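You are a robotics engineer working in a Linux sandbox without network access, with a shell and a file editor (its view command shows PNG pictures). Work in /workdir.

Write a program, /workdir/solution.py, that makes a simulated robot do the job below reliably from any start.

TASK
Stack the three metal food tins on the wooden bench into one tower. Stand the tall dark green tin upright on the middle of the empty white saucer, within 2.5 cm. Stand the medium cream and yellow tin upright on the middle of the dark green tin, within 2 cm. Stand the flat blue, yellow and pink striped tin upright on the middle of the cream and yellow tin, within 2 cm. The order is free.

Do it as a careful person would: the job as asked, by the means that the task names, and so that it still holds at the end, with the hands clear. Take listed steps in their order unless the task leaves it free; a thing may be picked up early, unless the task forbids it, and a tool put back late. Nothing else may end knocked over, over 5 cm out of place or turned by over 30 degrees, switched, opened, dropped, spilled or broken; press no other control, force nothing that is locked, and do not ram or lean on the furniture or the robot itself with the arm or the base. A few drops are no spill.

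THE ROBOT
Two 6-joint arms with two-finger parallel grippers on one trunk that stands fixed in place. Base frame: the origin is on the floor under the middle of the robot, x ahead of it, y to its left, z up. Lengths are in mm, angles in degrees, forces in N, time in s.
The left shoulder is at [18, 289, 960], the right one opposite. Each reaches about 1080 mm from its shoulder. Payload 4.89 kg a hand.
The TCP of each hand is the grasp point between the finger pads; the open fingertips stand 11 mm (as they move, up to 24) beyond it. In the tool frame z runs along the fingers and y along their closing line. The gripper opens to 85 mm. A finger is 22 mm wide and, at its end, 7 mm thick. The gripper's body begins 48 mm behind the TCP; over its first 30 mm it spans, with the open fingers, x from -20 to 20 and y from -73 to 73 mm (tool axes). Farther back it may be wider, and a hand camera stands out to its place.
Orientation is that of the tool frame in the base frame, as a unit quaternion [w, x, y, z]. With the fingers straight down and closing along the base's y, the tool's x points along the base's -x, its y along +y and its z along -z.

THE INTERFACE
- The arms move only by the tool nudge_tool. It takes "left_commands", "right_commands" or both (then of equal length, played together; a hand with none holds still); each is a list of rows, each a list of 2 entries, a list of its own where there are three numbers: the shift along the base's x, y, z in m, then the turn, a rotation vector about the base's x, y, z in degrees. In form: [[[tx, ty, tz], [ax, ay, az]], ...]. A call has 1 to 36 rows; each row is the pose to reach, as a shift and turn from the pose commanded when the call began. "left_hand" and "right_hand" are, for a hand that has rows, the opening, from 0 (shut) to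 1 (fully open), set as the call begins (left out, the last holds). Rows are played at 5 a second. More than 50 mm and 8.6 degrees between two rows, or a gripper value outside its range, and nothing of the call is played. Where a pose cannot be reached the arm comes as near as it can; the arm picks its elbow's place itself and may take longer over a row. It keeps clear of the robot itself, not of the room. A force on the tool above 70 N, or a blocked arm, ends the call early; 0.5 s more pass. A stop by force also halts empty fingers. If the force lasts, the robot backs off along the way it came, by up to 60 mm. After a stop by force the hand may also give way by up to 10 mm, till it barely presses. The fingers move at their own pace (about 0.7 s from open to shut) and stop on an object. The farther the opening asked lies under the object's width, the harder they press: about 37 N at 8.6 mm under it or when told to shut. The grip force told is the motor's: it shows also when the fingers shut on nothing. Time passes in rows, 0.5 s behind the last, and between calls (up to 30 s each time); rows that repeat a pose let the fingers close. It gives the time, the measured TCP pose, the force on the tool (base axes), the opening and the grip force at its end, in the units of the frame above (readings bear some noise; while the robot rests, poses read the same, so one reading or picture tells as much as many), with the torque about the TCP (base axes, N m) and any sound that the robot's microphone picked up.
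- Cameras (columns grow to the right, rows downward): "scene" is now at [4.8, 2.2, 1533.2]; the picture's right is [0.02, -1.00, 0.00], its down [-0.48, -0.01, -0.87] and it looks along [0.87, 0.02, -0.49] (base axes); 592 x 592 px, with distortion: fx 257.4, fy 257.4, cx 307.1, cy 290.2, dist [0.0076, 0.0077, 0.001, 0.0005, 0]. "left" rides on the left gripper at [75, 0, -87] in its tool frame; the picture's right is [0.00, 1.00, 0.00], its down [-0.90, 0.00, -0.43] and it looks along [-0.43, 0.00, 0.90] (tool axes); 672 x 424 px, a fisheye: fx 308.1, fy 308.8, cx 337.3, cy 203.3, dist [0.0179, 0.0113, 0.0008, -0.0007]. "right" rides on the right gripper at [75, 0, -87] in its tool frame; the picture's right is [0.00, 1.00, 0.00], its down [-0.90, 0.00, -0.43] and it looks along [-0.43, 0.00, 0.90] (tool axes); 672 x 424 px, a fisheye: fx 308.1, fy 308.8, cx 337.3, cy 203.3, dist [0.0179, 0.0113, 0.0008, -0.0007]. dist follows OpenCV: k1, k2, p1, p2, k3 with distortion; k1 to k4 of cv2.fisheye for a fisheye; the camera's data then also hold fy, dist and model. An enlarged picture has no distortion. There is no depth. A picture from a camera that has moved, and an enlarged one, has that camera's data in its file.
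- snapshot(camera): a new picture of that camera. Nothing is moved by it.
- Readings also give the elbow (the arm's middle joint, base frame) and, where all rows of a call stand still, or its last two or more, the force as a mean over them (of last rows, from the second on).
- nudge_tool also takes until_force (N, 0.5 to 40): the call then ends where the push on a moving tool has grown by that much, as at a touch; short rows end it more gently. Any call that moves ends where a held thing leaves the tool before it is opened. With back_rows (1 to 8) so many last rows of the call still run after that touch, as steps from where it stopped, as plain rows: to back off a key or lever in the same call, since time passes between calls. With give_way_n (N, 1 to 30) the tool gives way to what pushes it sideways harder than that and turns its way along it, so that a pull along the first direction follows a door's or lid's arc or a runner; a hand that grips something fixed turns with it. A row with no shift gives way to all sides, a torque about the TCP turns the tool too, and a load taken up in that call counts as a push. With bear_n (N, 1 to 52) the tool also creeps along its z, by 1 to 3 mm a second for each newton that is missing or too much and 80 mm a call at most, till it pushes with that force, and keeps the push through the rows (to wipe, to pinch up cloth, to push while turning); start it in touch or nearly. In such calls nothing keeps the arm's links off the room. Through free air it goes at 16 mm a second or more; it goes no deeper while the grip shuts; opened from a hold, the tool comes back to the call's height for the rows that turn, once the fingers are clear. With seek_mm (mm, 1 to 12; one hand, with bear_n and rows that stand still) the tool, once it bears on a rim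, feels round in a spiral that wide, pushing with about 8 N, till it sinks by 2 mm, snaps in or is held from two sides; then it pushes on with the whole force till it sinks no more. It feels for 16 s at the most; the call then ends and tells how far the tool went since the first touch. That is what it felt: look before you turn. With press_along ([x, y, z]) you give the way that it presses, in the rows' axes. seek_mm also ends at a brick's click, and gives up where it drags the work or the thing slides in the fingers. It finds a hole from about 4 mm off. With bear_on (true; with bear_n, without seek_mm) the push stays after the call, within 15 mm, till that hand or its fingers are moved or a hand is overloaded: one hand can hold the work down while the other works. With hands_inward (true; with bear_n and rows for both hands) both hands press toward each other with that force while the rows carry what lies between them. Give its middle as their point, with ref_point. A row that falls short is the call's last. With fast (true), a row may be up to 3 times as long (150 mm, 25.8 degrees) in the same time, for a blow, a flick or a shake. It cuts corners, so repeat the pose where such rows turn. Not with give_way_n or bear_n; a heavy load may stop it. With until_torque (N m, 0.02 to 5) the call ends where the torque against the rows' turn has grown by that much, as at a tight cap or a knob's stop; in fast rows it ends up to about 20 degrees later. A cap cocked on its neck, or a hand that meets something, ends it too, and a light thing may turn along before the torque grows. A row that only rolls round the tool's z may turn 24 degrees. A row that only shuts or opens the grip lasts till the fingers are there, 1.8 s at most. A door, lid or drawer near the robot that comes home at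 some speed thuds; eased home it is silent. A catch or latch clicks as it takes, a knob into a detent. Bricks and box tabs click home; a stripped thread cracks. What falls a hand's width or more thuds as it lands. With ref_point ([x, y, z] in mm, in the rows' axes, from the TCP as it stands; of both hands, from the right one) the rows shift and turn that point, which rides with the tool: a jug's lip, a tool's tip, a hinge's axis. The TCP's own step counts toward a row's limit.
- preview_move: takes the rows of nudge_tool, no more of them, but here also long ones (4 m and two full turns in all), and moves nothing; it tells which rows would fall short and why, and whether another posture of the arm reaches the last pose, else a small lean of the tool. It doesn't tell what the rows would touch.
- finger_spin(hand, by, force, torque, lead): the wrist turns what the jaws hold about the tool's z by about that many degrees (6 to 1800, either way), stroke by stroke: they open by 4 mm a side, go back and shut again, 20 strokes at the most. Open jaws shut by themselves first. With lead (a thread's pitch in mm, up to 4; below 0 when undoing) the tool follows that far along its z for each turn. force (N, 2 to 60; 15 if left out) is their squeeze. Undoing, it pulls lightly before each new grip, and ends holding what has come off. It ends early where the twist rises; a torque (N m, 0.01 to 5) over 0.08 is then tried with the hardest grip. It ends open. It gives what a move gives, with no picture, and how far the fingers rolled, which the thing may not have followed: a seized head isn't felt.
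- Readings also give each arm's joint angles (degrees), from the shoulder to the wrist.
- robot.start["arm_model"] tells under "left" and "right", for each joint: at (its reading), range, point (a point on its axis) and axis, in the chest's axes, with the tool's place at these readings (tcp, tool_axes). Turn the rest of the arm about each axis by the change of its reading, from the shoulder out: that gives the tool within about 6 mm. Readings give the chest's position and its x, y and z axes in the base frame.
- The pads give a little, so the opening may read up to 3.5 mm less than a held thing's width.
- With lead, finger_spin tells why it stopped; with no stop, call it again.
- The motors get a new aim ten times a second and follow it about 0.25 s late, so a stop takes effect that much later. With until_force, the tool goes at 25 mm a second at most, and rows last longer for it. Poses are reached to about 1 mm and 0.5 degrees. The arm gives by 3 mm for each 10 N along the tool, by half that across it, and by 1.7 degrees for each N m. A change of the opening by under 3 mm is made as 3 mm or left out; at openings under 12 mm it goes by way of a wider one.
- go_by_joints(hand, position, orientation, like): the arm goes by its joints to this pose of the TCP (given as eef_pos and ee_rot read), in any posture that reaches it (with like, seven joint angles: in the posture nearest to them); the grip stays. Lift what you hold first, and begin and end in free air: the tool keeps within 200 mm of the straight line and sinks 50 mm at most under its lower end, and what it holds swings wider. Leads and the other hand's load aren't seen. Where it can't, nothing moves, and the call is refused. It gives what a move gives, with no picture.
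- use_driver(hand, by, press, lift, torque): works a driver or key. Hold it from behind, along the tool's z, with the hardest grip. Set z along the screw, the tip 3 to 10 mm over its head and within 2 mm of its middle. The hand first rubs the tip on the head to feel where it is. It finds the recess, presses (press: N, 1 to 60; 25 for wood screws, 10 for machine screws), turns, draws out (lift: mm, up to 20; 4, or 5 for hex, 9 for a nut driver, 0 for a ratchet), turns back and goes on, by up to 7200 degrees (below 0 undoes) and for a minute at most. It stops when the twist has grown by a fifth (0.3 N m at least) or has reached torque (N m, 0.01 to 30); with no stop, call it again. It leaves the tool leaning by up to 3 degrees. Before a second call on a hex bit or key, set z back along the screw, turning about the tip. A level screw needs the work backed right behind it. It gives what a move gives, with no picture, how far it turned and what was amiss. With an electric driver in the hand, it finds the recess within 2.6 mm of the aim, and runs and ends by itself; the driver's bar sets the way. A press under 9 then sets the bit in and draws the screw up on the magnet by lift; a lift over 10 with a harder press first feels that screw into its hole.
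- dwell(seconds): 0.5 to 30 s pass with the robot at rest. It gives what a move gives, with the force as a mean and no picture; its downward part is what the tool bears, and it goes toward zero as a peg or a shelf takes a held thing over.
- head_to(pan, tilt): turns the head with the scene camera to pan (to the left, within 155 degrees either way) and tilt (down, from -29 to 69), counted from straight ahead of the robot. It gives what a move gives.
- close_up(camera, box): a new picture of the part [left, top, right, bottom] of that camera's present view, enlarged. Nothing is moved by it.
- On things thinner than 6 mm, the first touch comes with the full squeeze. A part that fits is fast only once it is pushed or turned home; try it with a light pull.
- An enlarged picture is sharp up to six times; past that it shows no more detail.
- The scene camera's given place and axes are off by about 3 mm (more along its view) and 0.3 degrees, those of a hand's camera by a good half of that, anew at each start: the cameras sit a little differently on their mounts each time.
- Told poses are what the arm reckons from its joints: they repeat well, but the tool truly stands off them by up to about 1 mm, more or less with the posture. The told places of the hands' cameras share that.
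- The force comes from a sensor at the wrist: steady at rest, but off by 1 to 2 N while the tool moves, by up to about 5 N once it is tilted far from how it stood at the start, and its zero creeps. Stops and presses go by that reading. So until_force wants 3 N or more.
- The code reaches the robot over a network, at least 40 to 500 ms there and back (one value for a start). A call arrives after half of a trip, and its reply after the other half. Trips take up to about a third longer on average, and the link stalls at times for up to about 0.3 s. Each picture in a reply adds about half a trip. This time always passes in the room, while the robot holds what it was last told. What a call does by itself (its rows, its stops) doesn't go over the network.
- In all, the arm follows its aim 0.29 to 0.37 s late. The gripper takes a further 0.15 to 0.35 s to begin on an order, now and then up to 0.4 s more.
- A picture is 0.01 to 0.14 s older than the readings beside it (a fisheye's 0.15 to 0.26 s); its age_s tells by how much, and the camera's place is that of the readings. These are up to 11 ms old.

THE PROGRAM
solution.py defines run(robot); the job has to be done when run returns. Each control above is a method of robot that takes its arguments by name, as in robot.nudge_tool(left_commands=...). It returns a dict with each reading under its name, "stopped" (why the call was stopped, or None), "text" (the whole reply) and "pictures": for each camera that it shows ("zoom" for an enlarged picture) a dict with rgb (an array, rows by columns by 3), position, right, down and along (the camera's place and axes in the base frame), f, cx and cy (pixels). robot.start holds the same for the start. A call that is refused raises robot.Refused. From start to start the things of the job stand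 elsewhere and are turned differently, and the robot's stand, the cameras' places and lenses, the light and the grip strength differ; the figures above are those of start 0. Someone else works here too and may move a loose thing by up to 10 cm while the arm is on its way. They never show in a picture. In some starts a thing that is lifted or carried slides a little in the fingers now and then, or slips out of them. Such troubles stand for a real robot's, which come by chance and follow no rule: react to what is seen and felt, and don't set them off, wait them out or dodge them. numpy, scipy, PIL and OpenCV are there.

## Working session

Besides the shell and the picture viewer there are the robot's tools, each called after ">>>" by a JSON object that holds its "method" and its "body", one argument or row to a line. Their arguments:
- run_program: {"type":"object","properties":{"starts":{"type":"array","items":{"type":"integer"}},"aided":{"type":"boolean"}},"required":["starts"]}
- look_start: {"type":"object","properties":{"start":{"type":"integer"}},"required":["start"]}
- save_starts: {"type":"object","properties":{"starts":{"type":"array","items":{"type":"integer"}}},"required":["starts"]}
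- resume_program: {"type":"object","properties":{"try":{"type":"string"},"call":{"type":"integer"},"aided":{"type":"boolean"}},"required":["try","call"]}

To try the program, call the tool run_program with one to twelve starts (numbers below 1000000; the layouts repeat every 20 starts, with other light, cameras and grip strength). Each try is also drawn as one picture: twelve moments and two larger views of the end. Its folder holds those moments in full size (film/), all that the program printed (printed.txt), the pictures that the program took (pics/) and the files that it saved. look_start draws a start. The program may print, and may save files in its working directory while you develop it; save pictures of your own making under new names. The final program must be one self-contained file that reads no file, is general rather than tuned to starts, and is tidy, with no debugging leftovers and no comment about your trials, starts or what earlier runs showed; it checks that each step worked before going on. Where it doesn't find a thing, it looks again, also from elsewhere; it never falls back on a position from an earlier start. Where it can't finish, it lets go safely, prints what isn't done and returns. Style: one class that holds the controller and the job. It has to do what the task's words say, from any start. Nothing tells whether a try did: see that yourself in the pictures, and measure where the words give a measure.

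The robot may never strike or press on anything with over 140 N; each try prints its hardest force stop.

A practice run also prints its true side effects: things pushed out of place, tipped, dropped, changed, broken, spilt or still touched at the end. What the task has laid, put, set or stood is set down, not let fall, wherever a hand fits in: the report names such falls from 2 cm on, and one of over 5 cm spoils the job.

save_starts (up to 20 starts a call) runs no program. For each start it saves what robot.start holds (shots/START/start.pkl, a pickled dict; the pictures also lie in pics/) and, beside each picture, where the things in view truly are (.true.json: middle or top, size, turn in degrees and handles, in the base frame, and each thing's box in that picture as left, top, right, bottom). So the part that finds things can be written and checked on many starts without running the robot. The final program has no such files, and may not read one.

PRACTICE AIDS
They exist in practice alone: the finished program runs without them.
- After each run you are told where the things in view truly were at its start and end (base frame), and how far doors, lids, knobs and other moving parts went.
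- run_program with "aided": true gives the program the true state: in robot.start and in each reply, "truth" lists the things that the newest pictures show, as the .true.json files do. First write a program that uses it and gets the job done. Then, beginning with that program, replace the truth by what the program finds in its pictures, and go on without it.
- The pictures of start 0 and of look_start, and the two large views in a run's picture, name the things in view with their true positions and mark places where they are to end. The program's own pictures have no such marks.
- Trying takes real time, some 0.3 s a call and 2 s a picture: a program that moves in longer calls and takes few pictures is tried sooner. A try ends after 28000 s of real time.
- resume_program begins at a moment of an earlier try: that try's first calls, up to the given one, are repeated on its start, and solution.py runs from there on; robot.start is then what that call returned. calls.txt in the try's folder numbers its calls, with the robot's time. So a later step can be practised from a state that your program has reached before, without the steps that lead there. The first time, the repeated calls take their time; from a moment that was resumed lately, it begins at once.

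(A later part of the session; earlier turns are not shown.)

View /workdir/pics/m0.jpg

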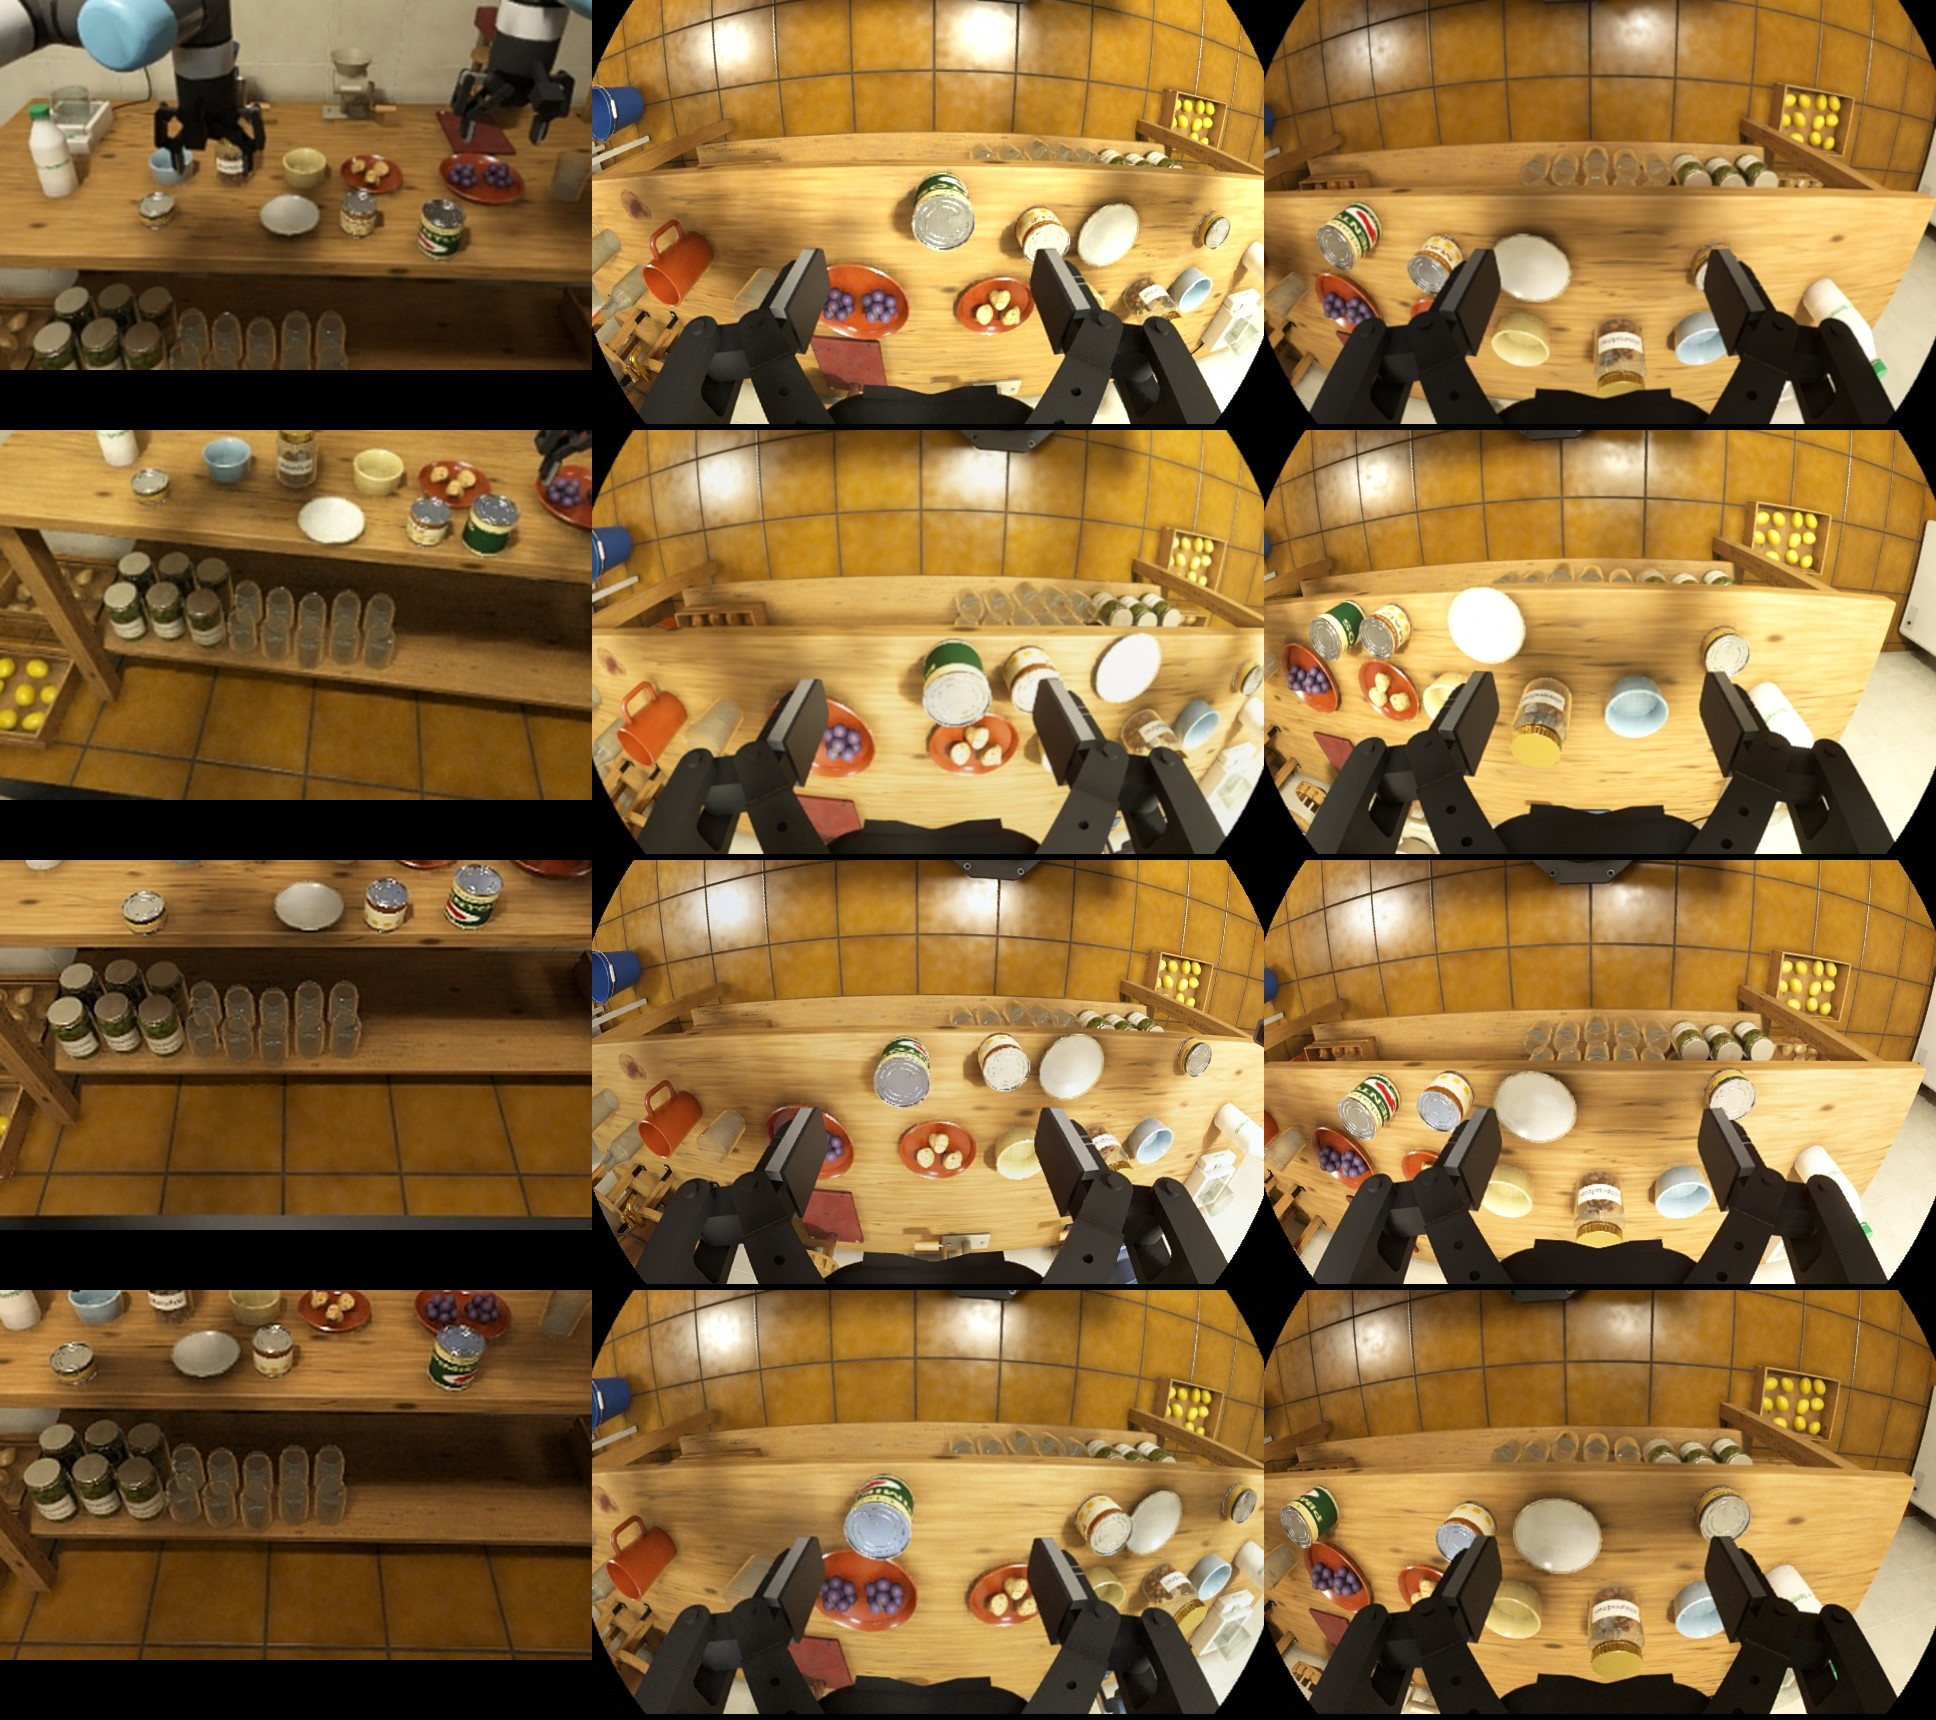

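View /workdir/pics/m4.jpg

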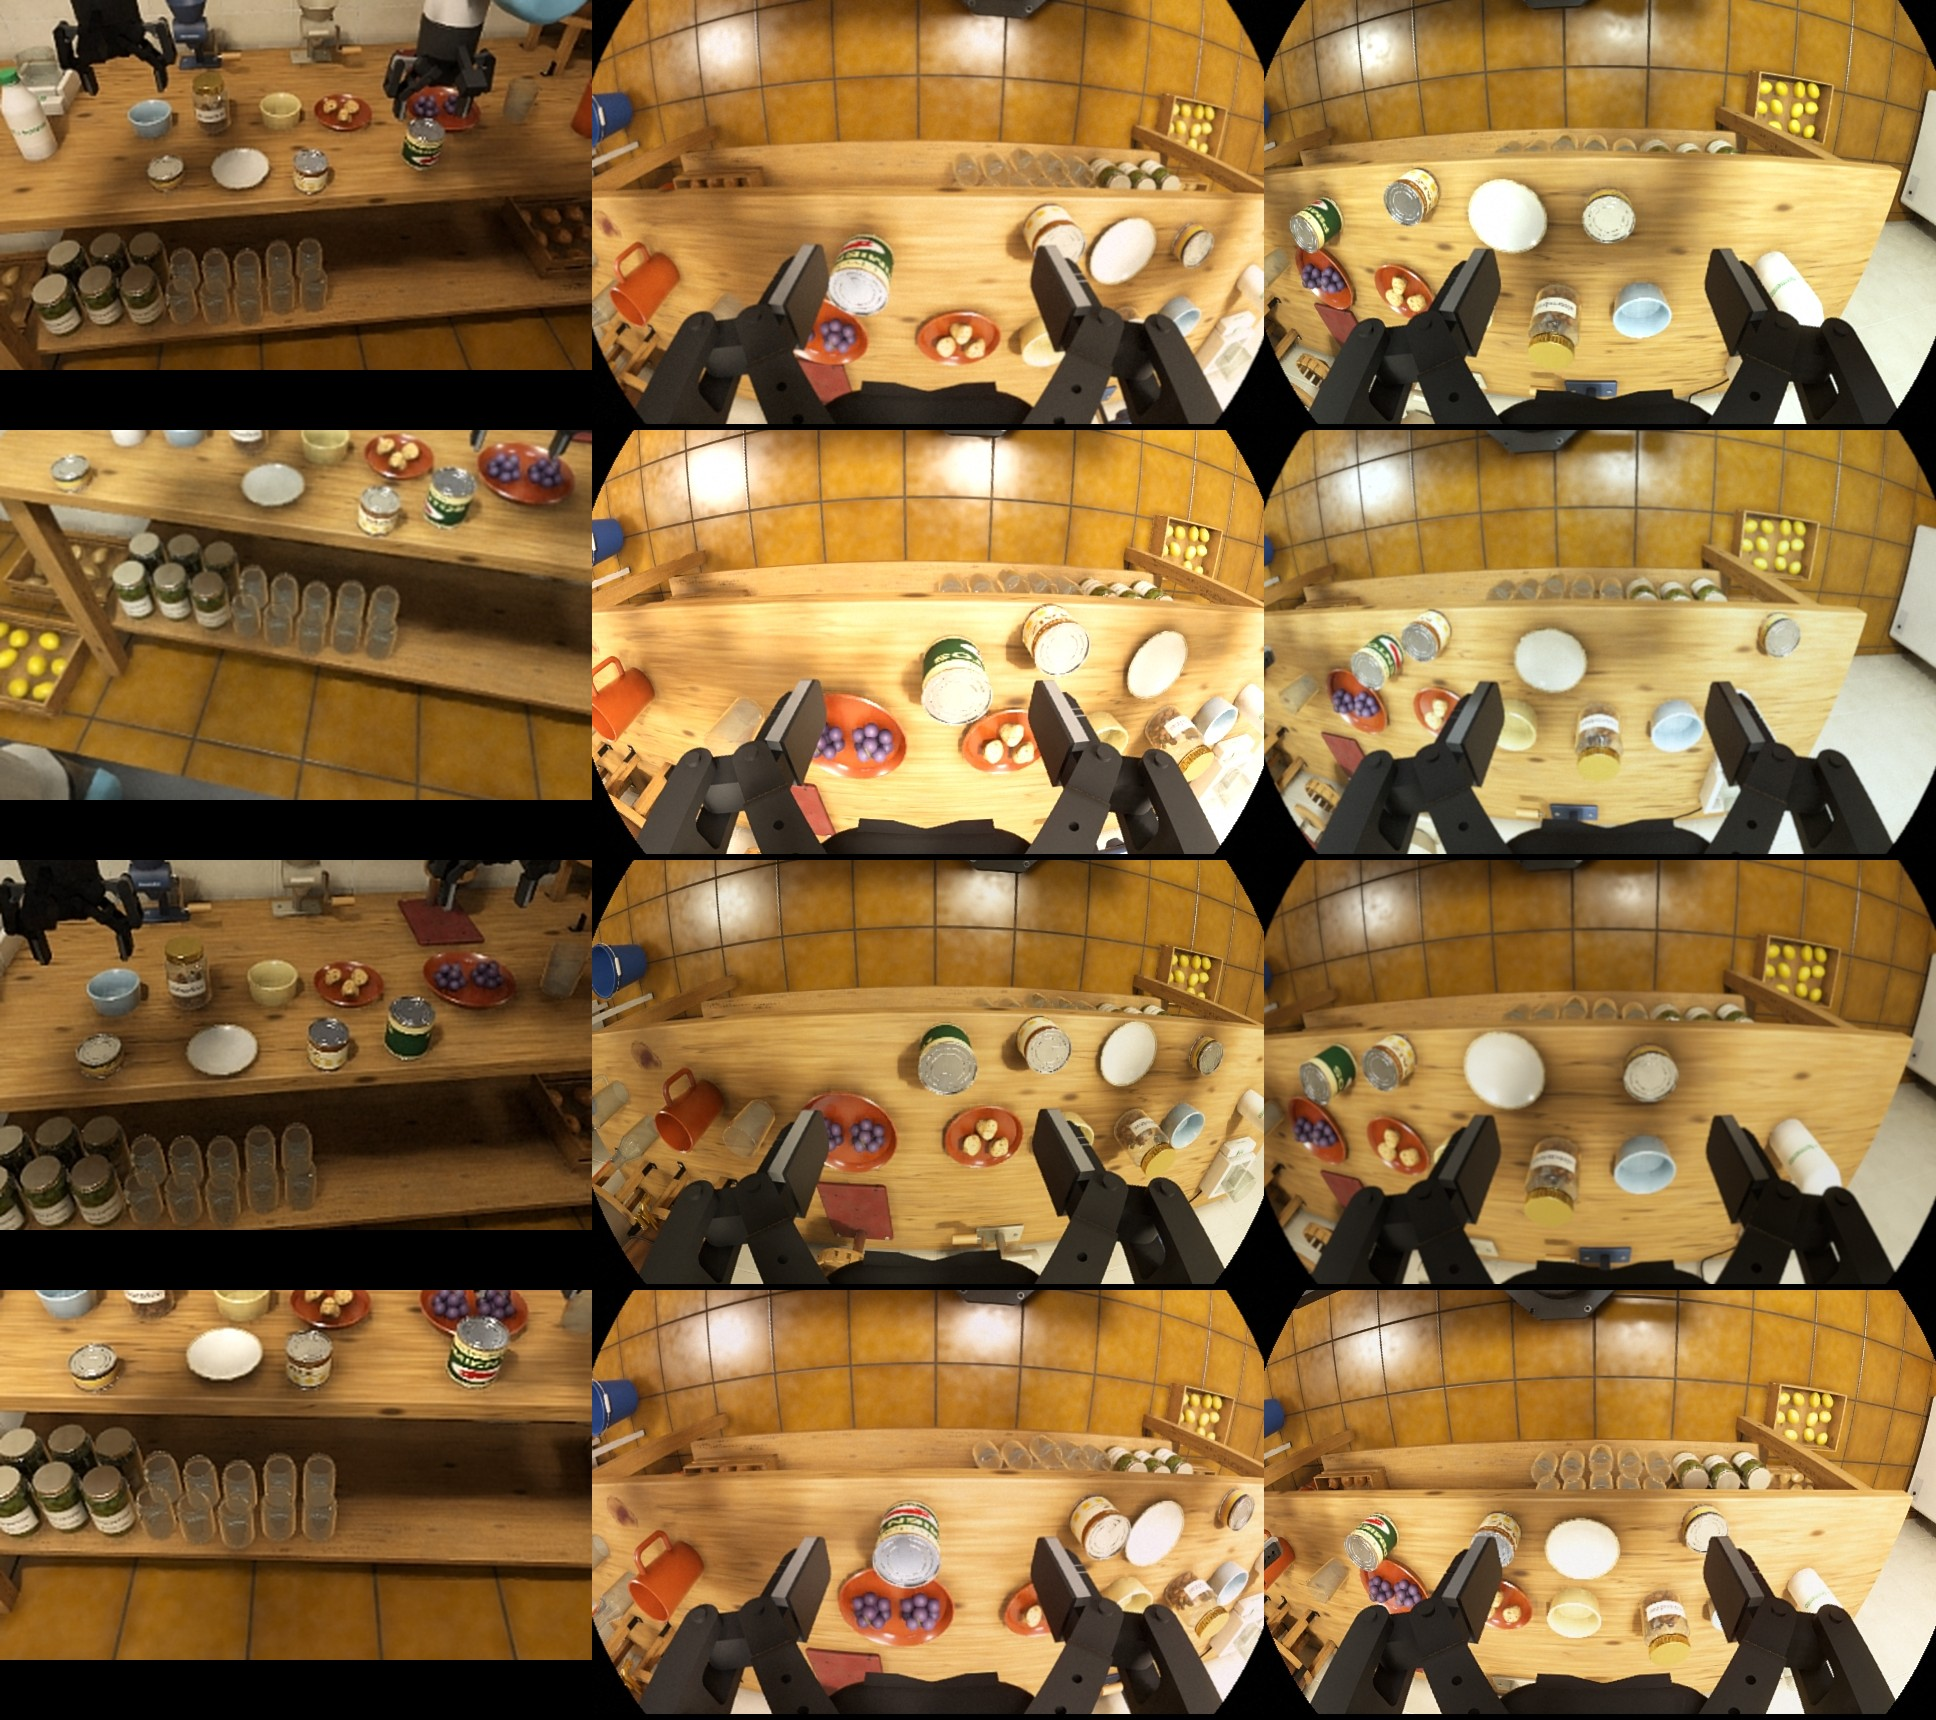

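View /workdir/pics/m12.jpg

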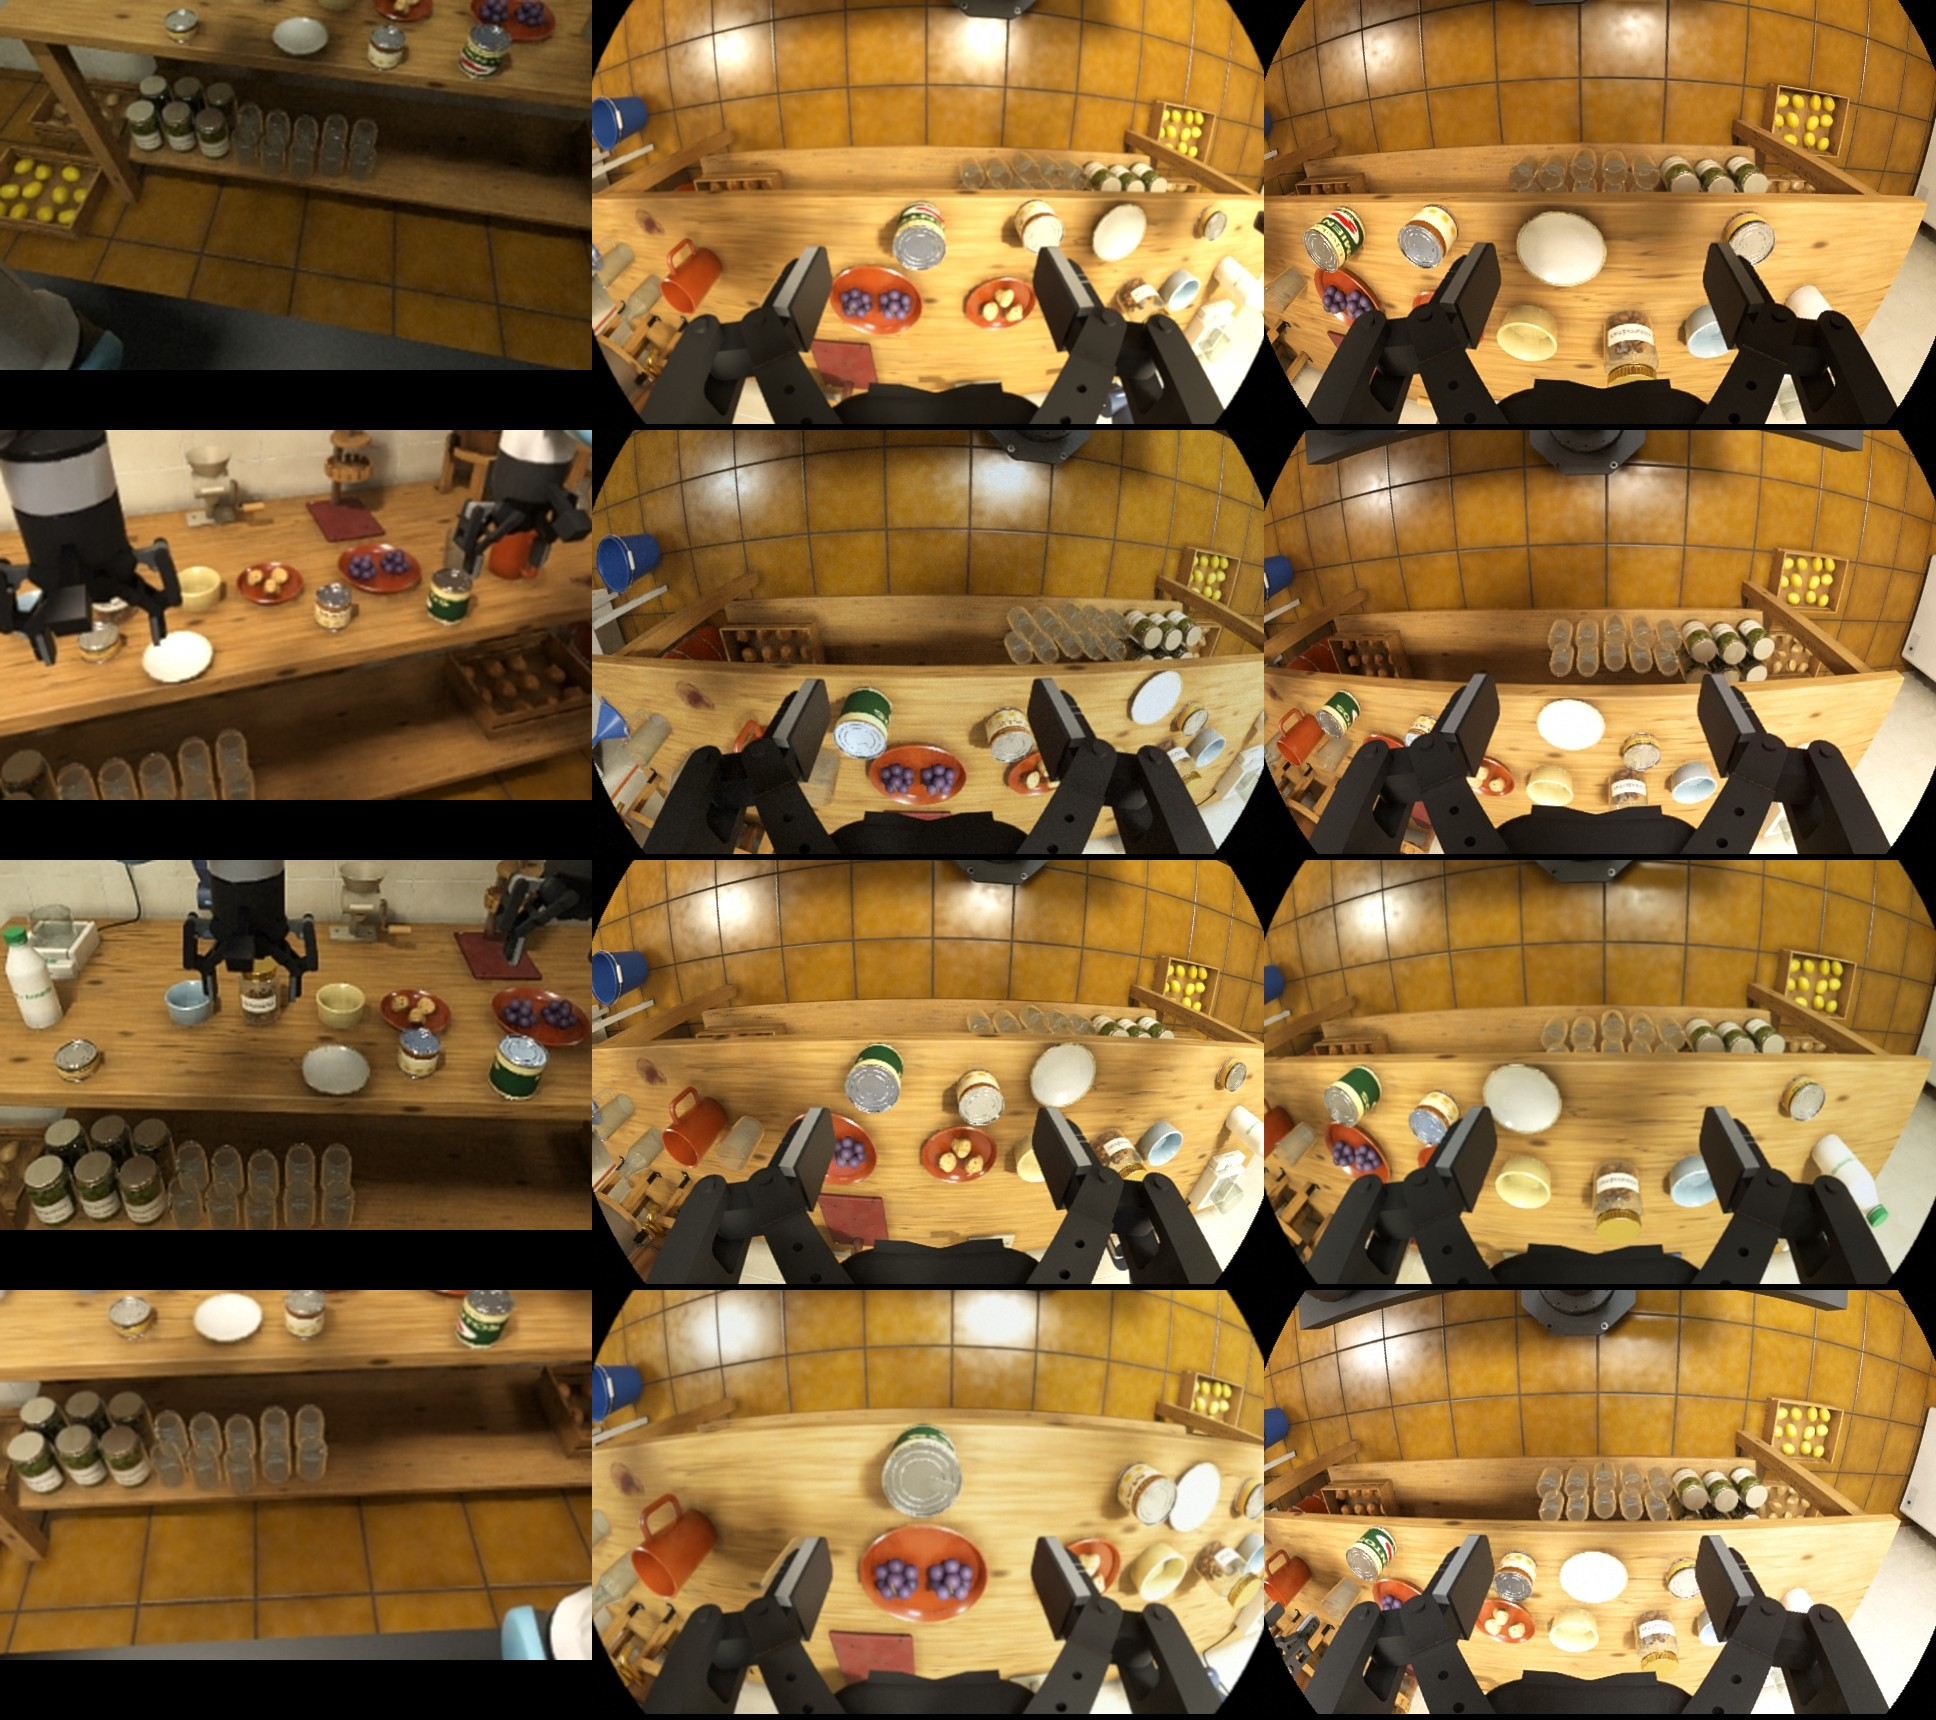

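```bash
cd /workdir; mkdir -p dev; cat > solution.py <<'E'
import numpy as np, time
from scipy.spatial.transform import Rotation as R
def run(robot):
    S={'r':robot.start}
    truth={}
    def upd(r):
        for t in r.get('truth',[]) if not isinstance(r.get('truth'),dict) else r['truth']['things']:
            truth[t['name']]=t
    print(type(robot.start['truth']), str(robot.start['truth'])[:400])
    upd(robot.start)
    cmd={h:np.array(robot.start[h+'_eef_pos']) for h in('left','right')}
    def show(tag,r):
        print('---',tag,{k:v for k,v in r.items() if k not in('text','pictures','truth')},list(r.get('pictures',{})))
        upd(r)
    def move(h,p,step=40,**kw):
        d=np.array(p,float)-cmd[h]; n=max(1,int(np.ceil(np.linalg.norm(d)/step)))
        rows=[[list(d*(i+1)/n/1000),[0,0,0]] for i in range(n)]
        rows+=[rows[-1]]*kw.pop('hold',1)
        r=robot.nudge_tool(**{h+'_commands':rows},**kw); cmd[h]=np.array(p,float)
        if r['stopped']: cmd[h]=np.array(r[h+'_eef_pos'])
        show(f'move {h} {p}',r); return r
    r=robot.head_to(pan=0,tilt=42); show('head',r); print(r['text'])
    r=move('left',[450,450,1200]); print(r['text'])
    move('right',[450,-450,1200])
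    r=robot.snapshot(camera='scene'); show('snap',r); print(r['text'])
    r=robot.close_up(camera='scene',box=[150,220,300,370]); show('cu',r); print(r['text']); print({k:(v if k!='rgb' else v.shape) for k,v in r['pictures']['zoom'].items()})
    r=robot.close_up(camera='scene',box=[280,220,430,370]); show('cu',r)
    r=robot.close_up(camera='scene',box=[100,230,500,340]); show('cu',r);print({k:(v if k!='rgb' else v.shape) for k,v in r['pictures']['zoom'].items()})
    base=np.array(truth['saucer']['centre'][:2]); z=883
    r=robot.preview_move(right_commands=[[[0.25,0.7,-0.1],[0,0,0]],[[0.35,0.8,-0.1],[0,0,0]]]); print(r)
    for name,h,H,dep in(('tin of red peppers','right',80,20),('tin of sweetcorn','right',60,20),('tin of tuna','left',36,14)):
        c=np.array(truth[name]['centre'][:2])
        move(h,[*c,1120])
        move(h,[*c,880+H+70])
        move(h,[*c,880+H+25])
        r=robot.close_up(camera=h,box=[230,150,440,360]); show('cu',r)
        move(h,[*c,880+H-dep],step=10,until_force=8)
        move(h,[*c,880+H-dep],hold=4,**{h+'_hand':0})
        move(h,[*c,880+H-dep+30],step=15,hold=3)
        zz=max(z+30,990)+H-dep
        move(h,[*c,zz],hold=3)
        move(h,[base[0]+50,base[1],zz],hold=3)
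        move(h,[*base,zz],hold=3)
        move(h,[*base,z+H-dep+20],hold=3)
        r=robot.close_up(camera='scene',box=[230,210,380,360]); show('cu',r)
        r=move(h,[*base,z+H-dep-10],step=3,until_force=5); print(r['text'])
        r=robot.dwell(seconds=0.5); show('dwell',r)
        move(h,cmd[h],hold=4,**{h+'_hand':1})
        z+=H
        move(h,[*base,z+40])
        move(h,[*base,z+100])
        if name!='tin of red peppers': move(h,[450,450 if h=='left' else -450,1200])
    r=robot.close_up(camera='scene',box=[230,210,380,360]); show('cu',r)
E
```

```text
(no output)
```

>>> {"method": "run_program", "body": {
  "starts": [0],
  "aided": true
}}

```text
start 0: the program ran to its end; ended at 97 s after 62 calls; force stops 0; side effects: none; picture: runs/002_start0/film.png
truly, at the start (base frame, mm): tin of red peppers middle [675.0, -260.0, 920.0], turned -161.0 degrees; saucer middle [739.0, 19.0, 888.0], turned 106.0 degrees; tin of sweetcorn middle [722.0, -115.0, 910.0], turned -104.0 degrees; tin of tuna middle [735.0, 285.0, 898.0], turned -63.0 degrees; lid of the almonds jar middle [880.0, 150.0, 994.0], turned -90.0 degrees; jar of almonds middle [880.0, 150.0, 939.0], turned -90.0 degrees; dry crust middle [851.0, -160.0, 898.0], turned -180.0 degrees; bunch of grapes middle [870.0, -363.0, 907.0], turned 180.0 degrees; crumb dish middle [880.0, -10.0, 903.0], turned 180.0 degrees; dry crust middle [890.0, -184.0, 897.0], turned -179.0 degrees; grape dish middle [870.0, -400.0, 891.0], turned 180.0 degrees; bunch of grapes middle [870.0, -438.0, 907.0], turned 180.0 degrees; almond dish middle [880.0, 290.0, 903.0], turned 180.0 degrees; crust dish middle [880.0, -160.0, 889.0], turned 180.0 degrees
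truly, at the end (base frame, mm): tin of red peppers middle [739.0, 19.0, 928.0], turned -161.0 degrees; saucer middle [739.0, 19.0, 888.0], turned 106.0 degrees; tin of sweetcorn middle [739.0, 19.0, 998.0], turned -103.0 degrees; tin of tuna middle [740.0, 19.0, 1046.0], turned -63.0 degrees; bottle of cultured milk cap middle [820.0, 520.0, 1073.0], turned -90.0 degrees; bottle of cultured milk middle [820.0, 520.0, 979.0], turned -90.0 degrees
truly, parts that move: grape press ram slides from 0 (shut) to 62 (open) mm: -0 at the start, -0 to -0 on the way, -0 at the end; bread grater crank turns from 0 (shut) to 360 (open) degrees: 0 at the start, 0 to 0 on the way, 0 at the end; almond mill crank turns from 0 (shut) to 360 (open) degrees: 0 at the start, 0 to 0 on the way, 0 at the end; yoghurt maker start button slides from 0 (shut) to 3 (open) mm: -0 at the start, -0 to -0 on the way, -0 at the end
 'left_joint angles': [20.8, 43.2, 0.0, 36.4, 79.7, 90.0, 20.7], 'left_elbow': [329.2, 310.0, 1269.9], 'right_eef_pos': [449.7, -449.8, 1200.1], 'right_ee_rot': [0.001, -0.002, 1.0, 0.0], 'right_force': [0.1, 0.2, 0.1], 'right_torque': [-0.03, 0.02, 0.0], 'right_width': 85.2, 'right_gripper_force': 0.1, 'right_joint angles': [-24.4, -16.1, 0.0, 95.3, 79.2, 90.0, -24.6], 'right_elbow': [-45.0, -364.9, 1368.1], "left joints allow a turn about the tool's z of": [190.0, -150.0], 'chest position': [-0.1, 0.0, 959.9], 'chest axes': [[1.0, 0.0, 0.0], [0.0, 1.0, 0.0], [0.0, 0.0, 1.0]], 'head pan, tilt': [0.0, 42.0]} []
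--- move left [np.float64(739.0), np.float64(19.0), 1159] {'stopped': None, 't': 93.1, 'left_eef_pos': [738.5, 19.1, 1158.8], 'left_ee_rot': [0.001, 0.0, 1.0, -0.001], 'left_force': [-0.7, -0.6, -1.2], 'left_torque': [0.08, -0.1, 0.01], 'left_width': 85.2, 'left_gripper_force': 0.0, 'left_joint angles': [20.8, 48.3, 0.0, 17.9, 66.3, 90.0, 20.7], 'left_elbow': [354.0, 301.0, 1242.9], 'right_eef_pos': [449.7, -449.7, 1200.0], 'right_ee_rot': [0.001, -0.002, 1.0, 0.0], 'right_force': [-0.1, -0.4, 0.3], 'right_torque': [0.05, -0.03, 0.02], 'right_width': 85.2, 'right_gripper_force': 0.0, 'right_joint angles': [-24.4, -16.1, 0.0, 95.3, 79.2, 90.0, -24.6], 'right_elbow': [-45.0, -364.9, 1368.1], "left joints allow a turn about the tool's z of": [190.0, -150.0], 'chest position': [-0.1, 0.0, 959.9], 'chest axes': [[1.0, 0.0, 0.0], [0.0, 1.0, 0.0], [0.0, 0.0, 1.0]], 'head pan, tilt': [0.0, 42.0]} []
--- move left [450, 450, 1200] {'stopped': None, 't': 96.8, 'left_eef_pos': [449.1, 450.3, 1199.6], 'left_ee_rot': [0.001, 0.0, 1.0, -0.001], 'left_force': [-0.3, -0.8, -0.6], 'left_torque': [0.11, -0.05, 0.03], 'left_width': 85.2, 'left_gripper_force': 0.0, 'left_joint angles': [-24.6, -16.2, 0.0, 95.4, 79.2, 89.9, -24.6], 'left_elbow': [-45.1, 364.0, 1368.0], 'right_eef_pos': [449.8, -449.7, 1200.0], 'right_ee_rot': [0.001, -0.002, 1.0, 0.0], 'right_force': [-0.4, -0.3, 0.1], 'right_torque': [0.04, -0.06, 0.0], 'right_width': 85.2, 'right_gripper_force': 0.1, 'right_joint angles': [-24.4, -16.1, 0.0, 95.3, 79.2, 90.0, -24.6], 'right_elbow': [-45.0, -364.9, 1368.1], "left joints allow a turn about the tool's z of": [150.0, -200.0], 'chest position': [-0.1, 0.0, 959.9], 'chest axes': [[1.0, 0.0001, 0.0], [-0.0001, 1.0, 0.0], [0.0, 0.0, 1.0]], 'head pan, tilt': [0.0, 42.0]} []
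--- cu {'stopped': None, '3.95 times; it has an f, cx and cy of its own': ''} ['zoom']
```

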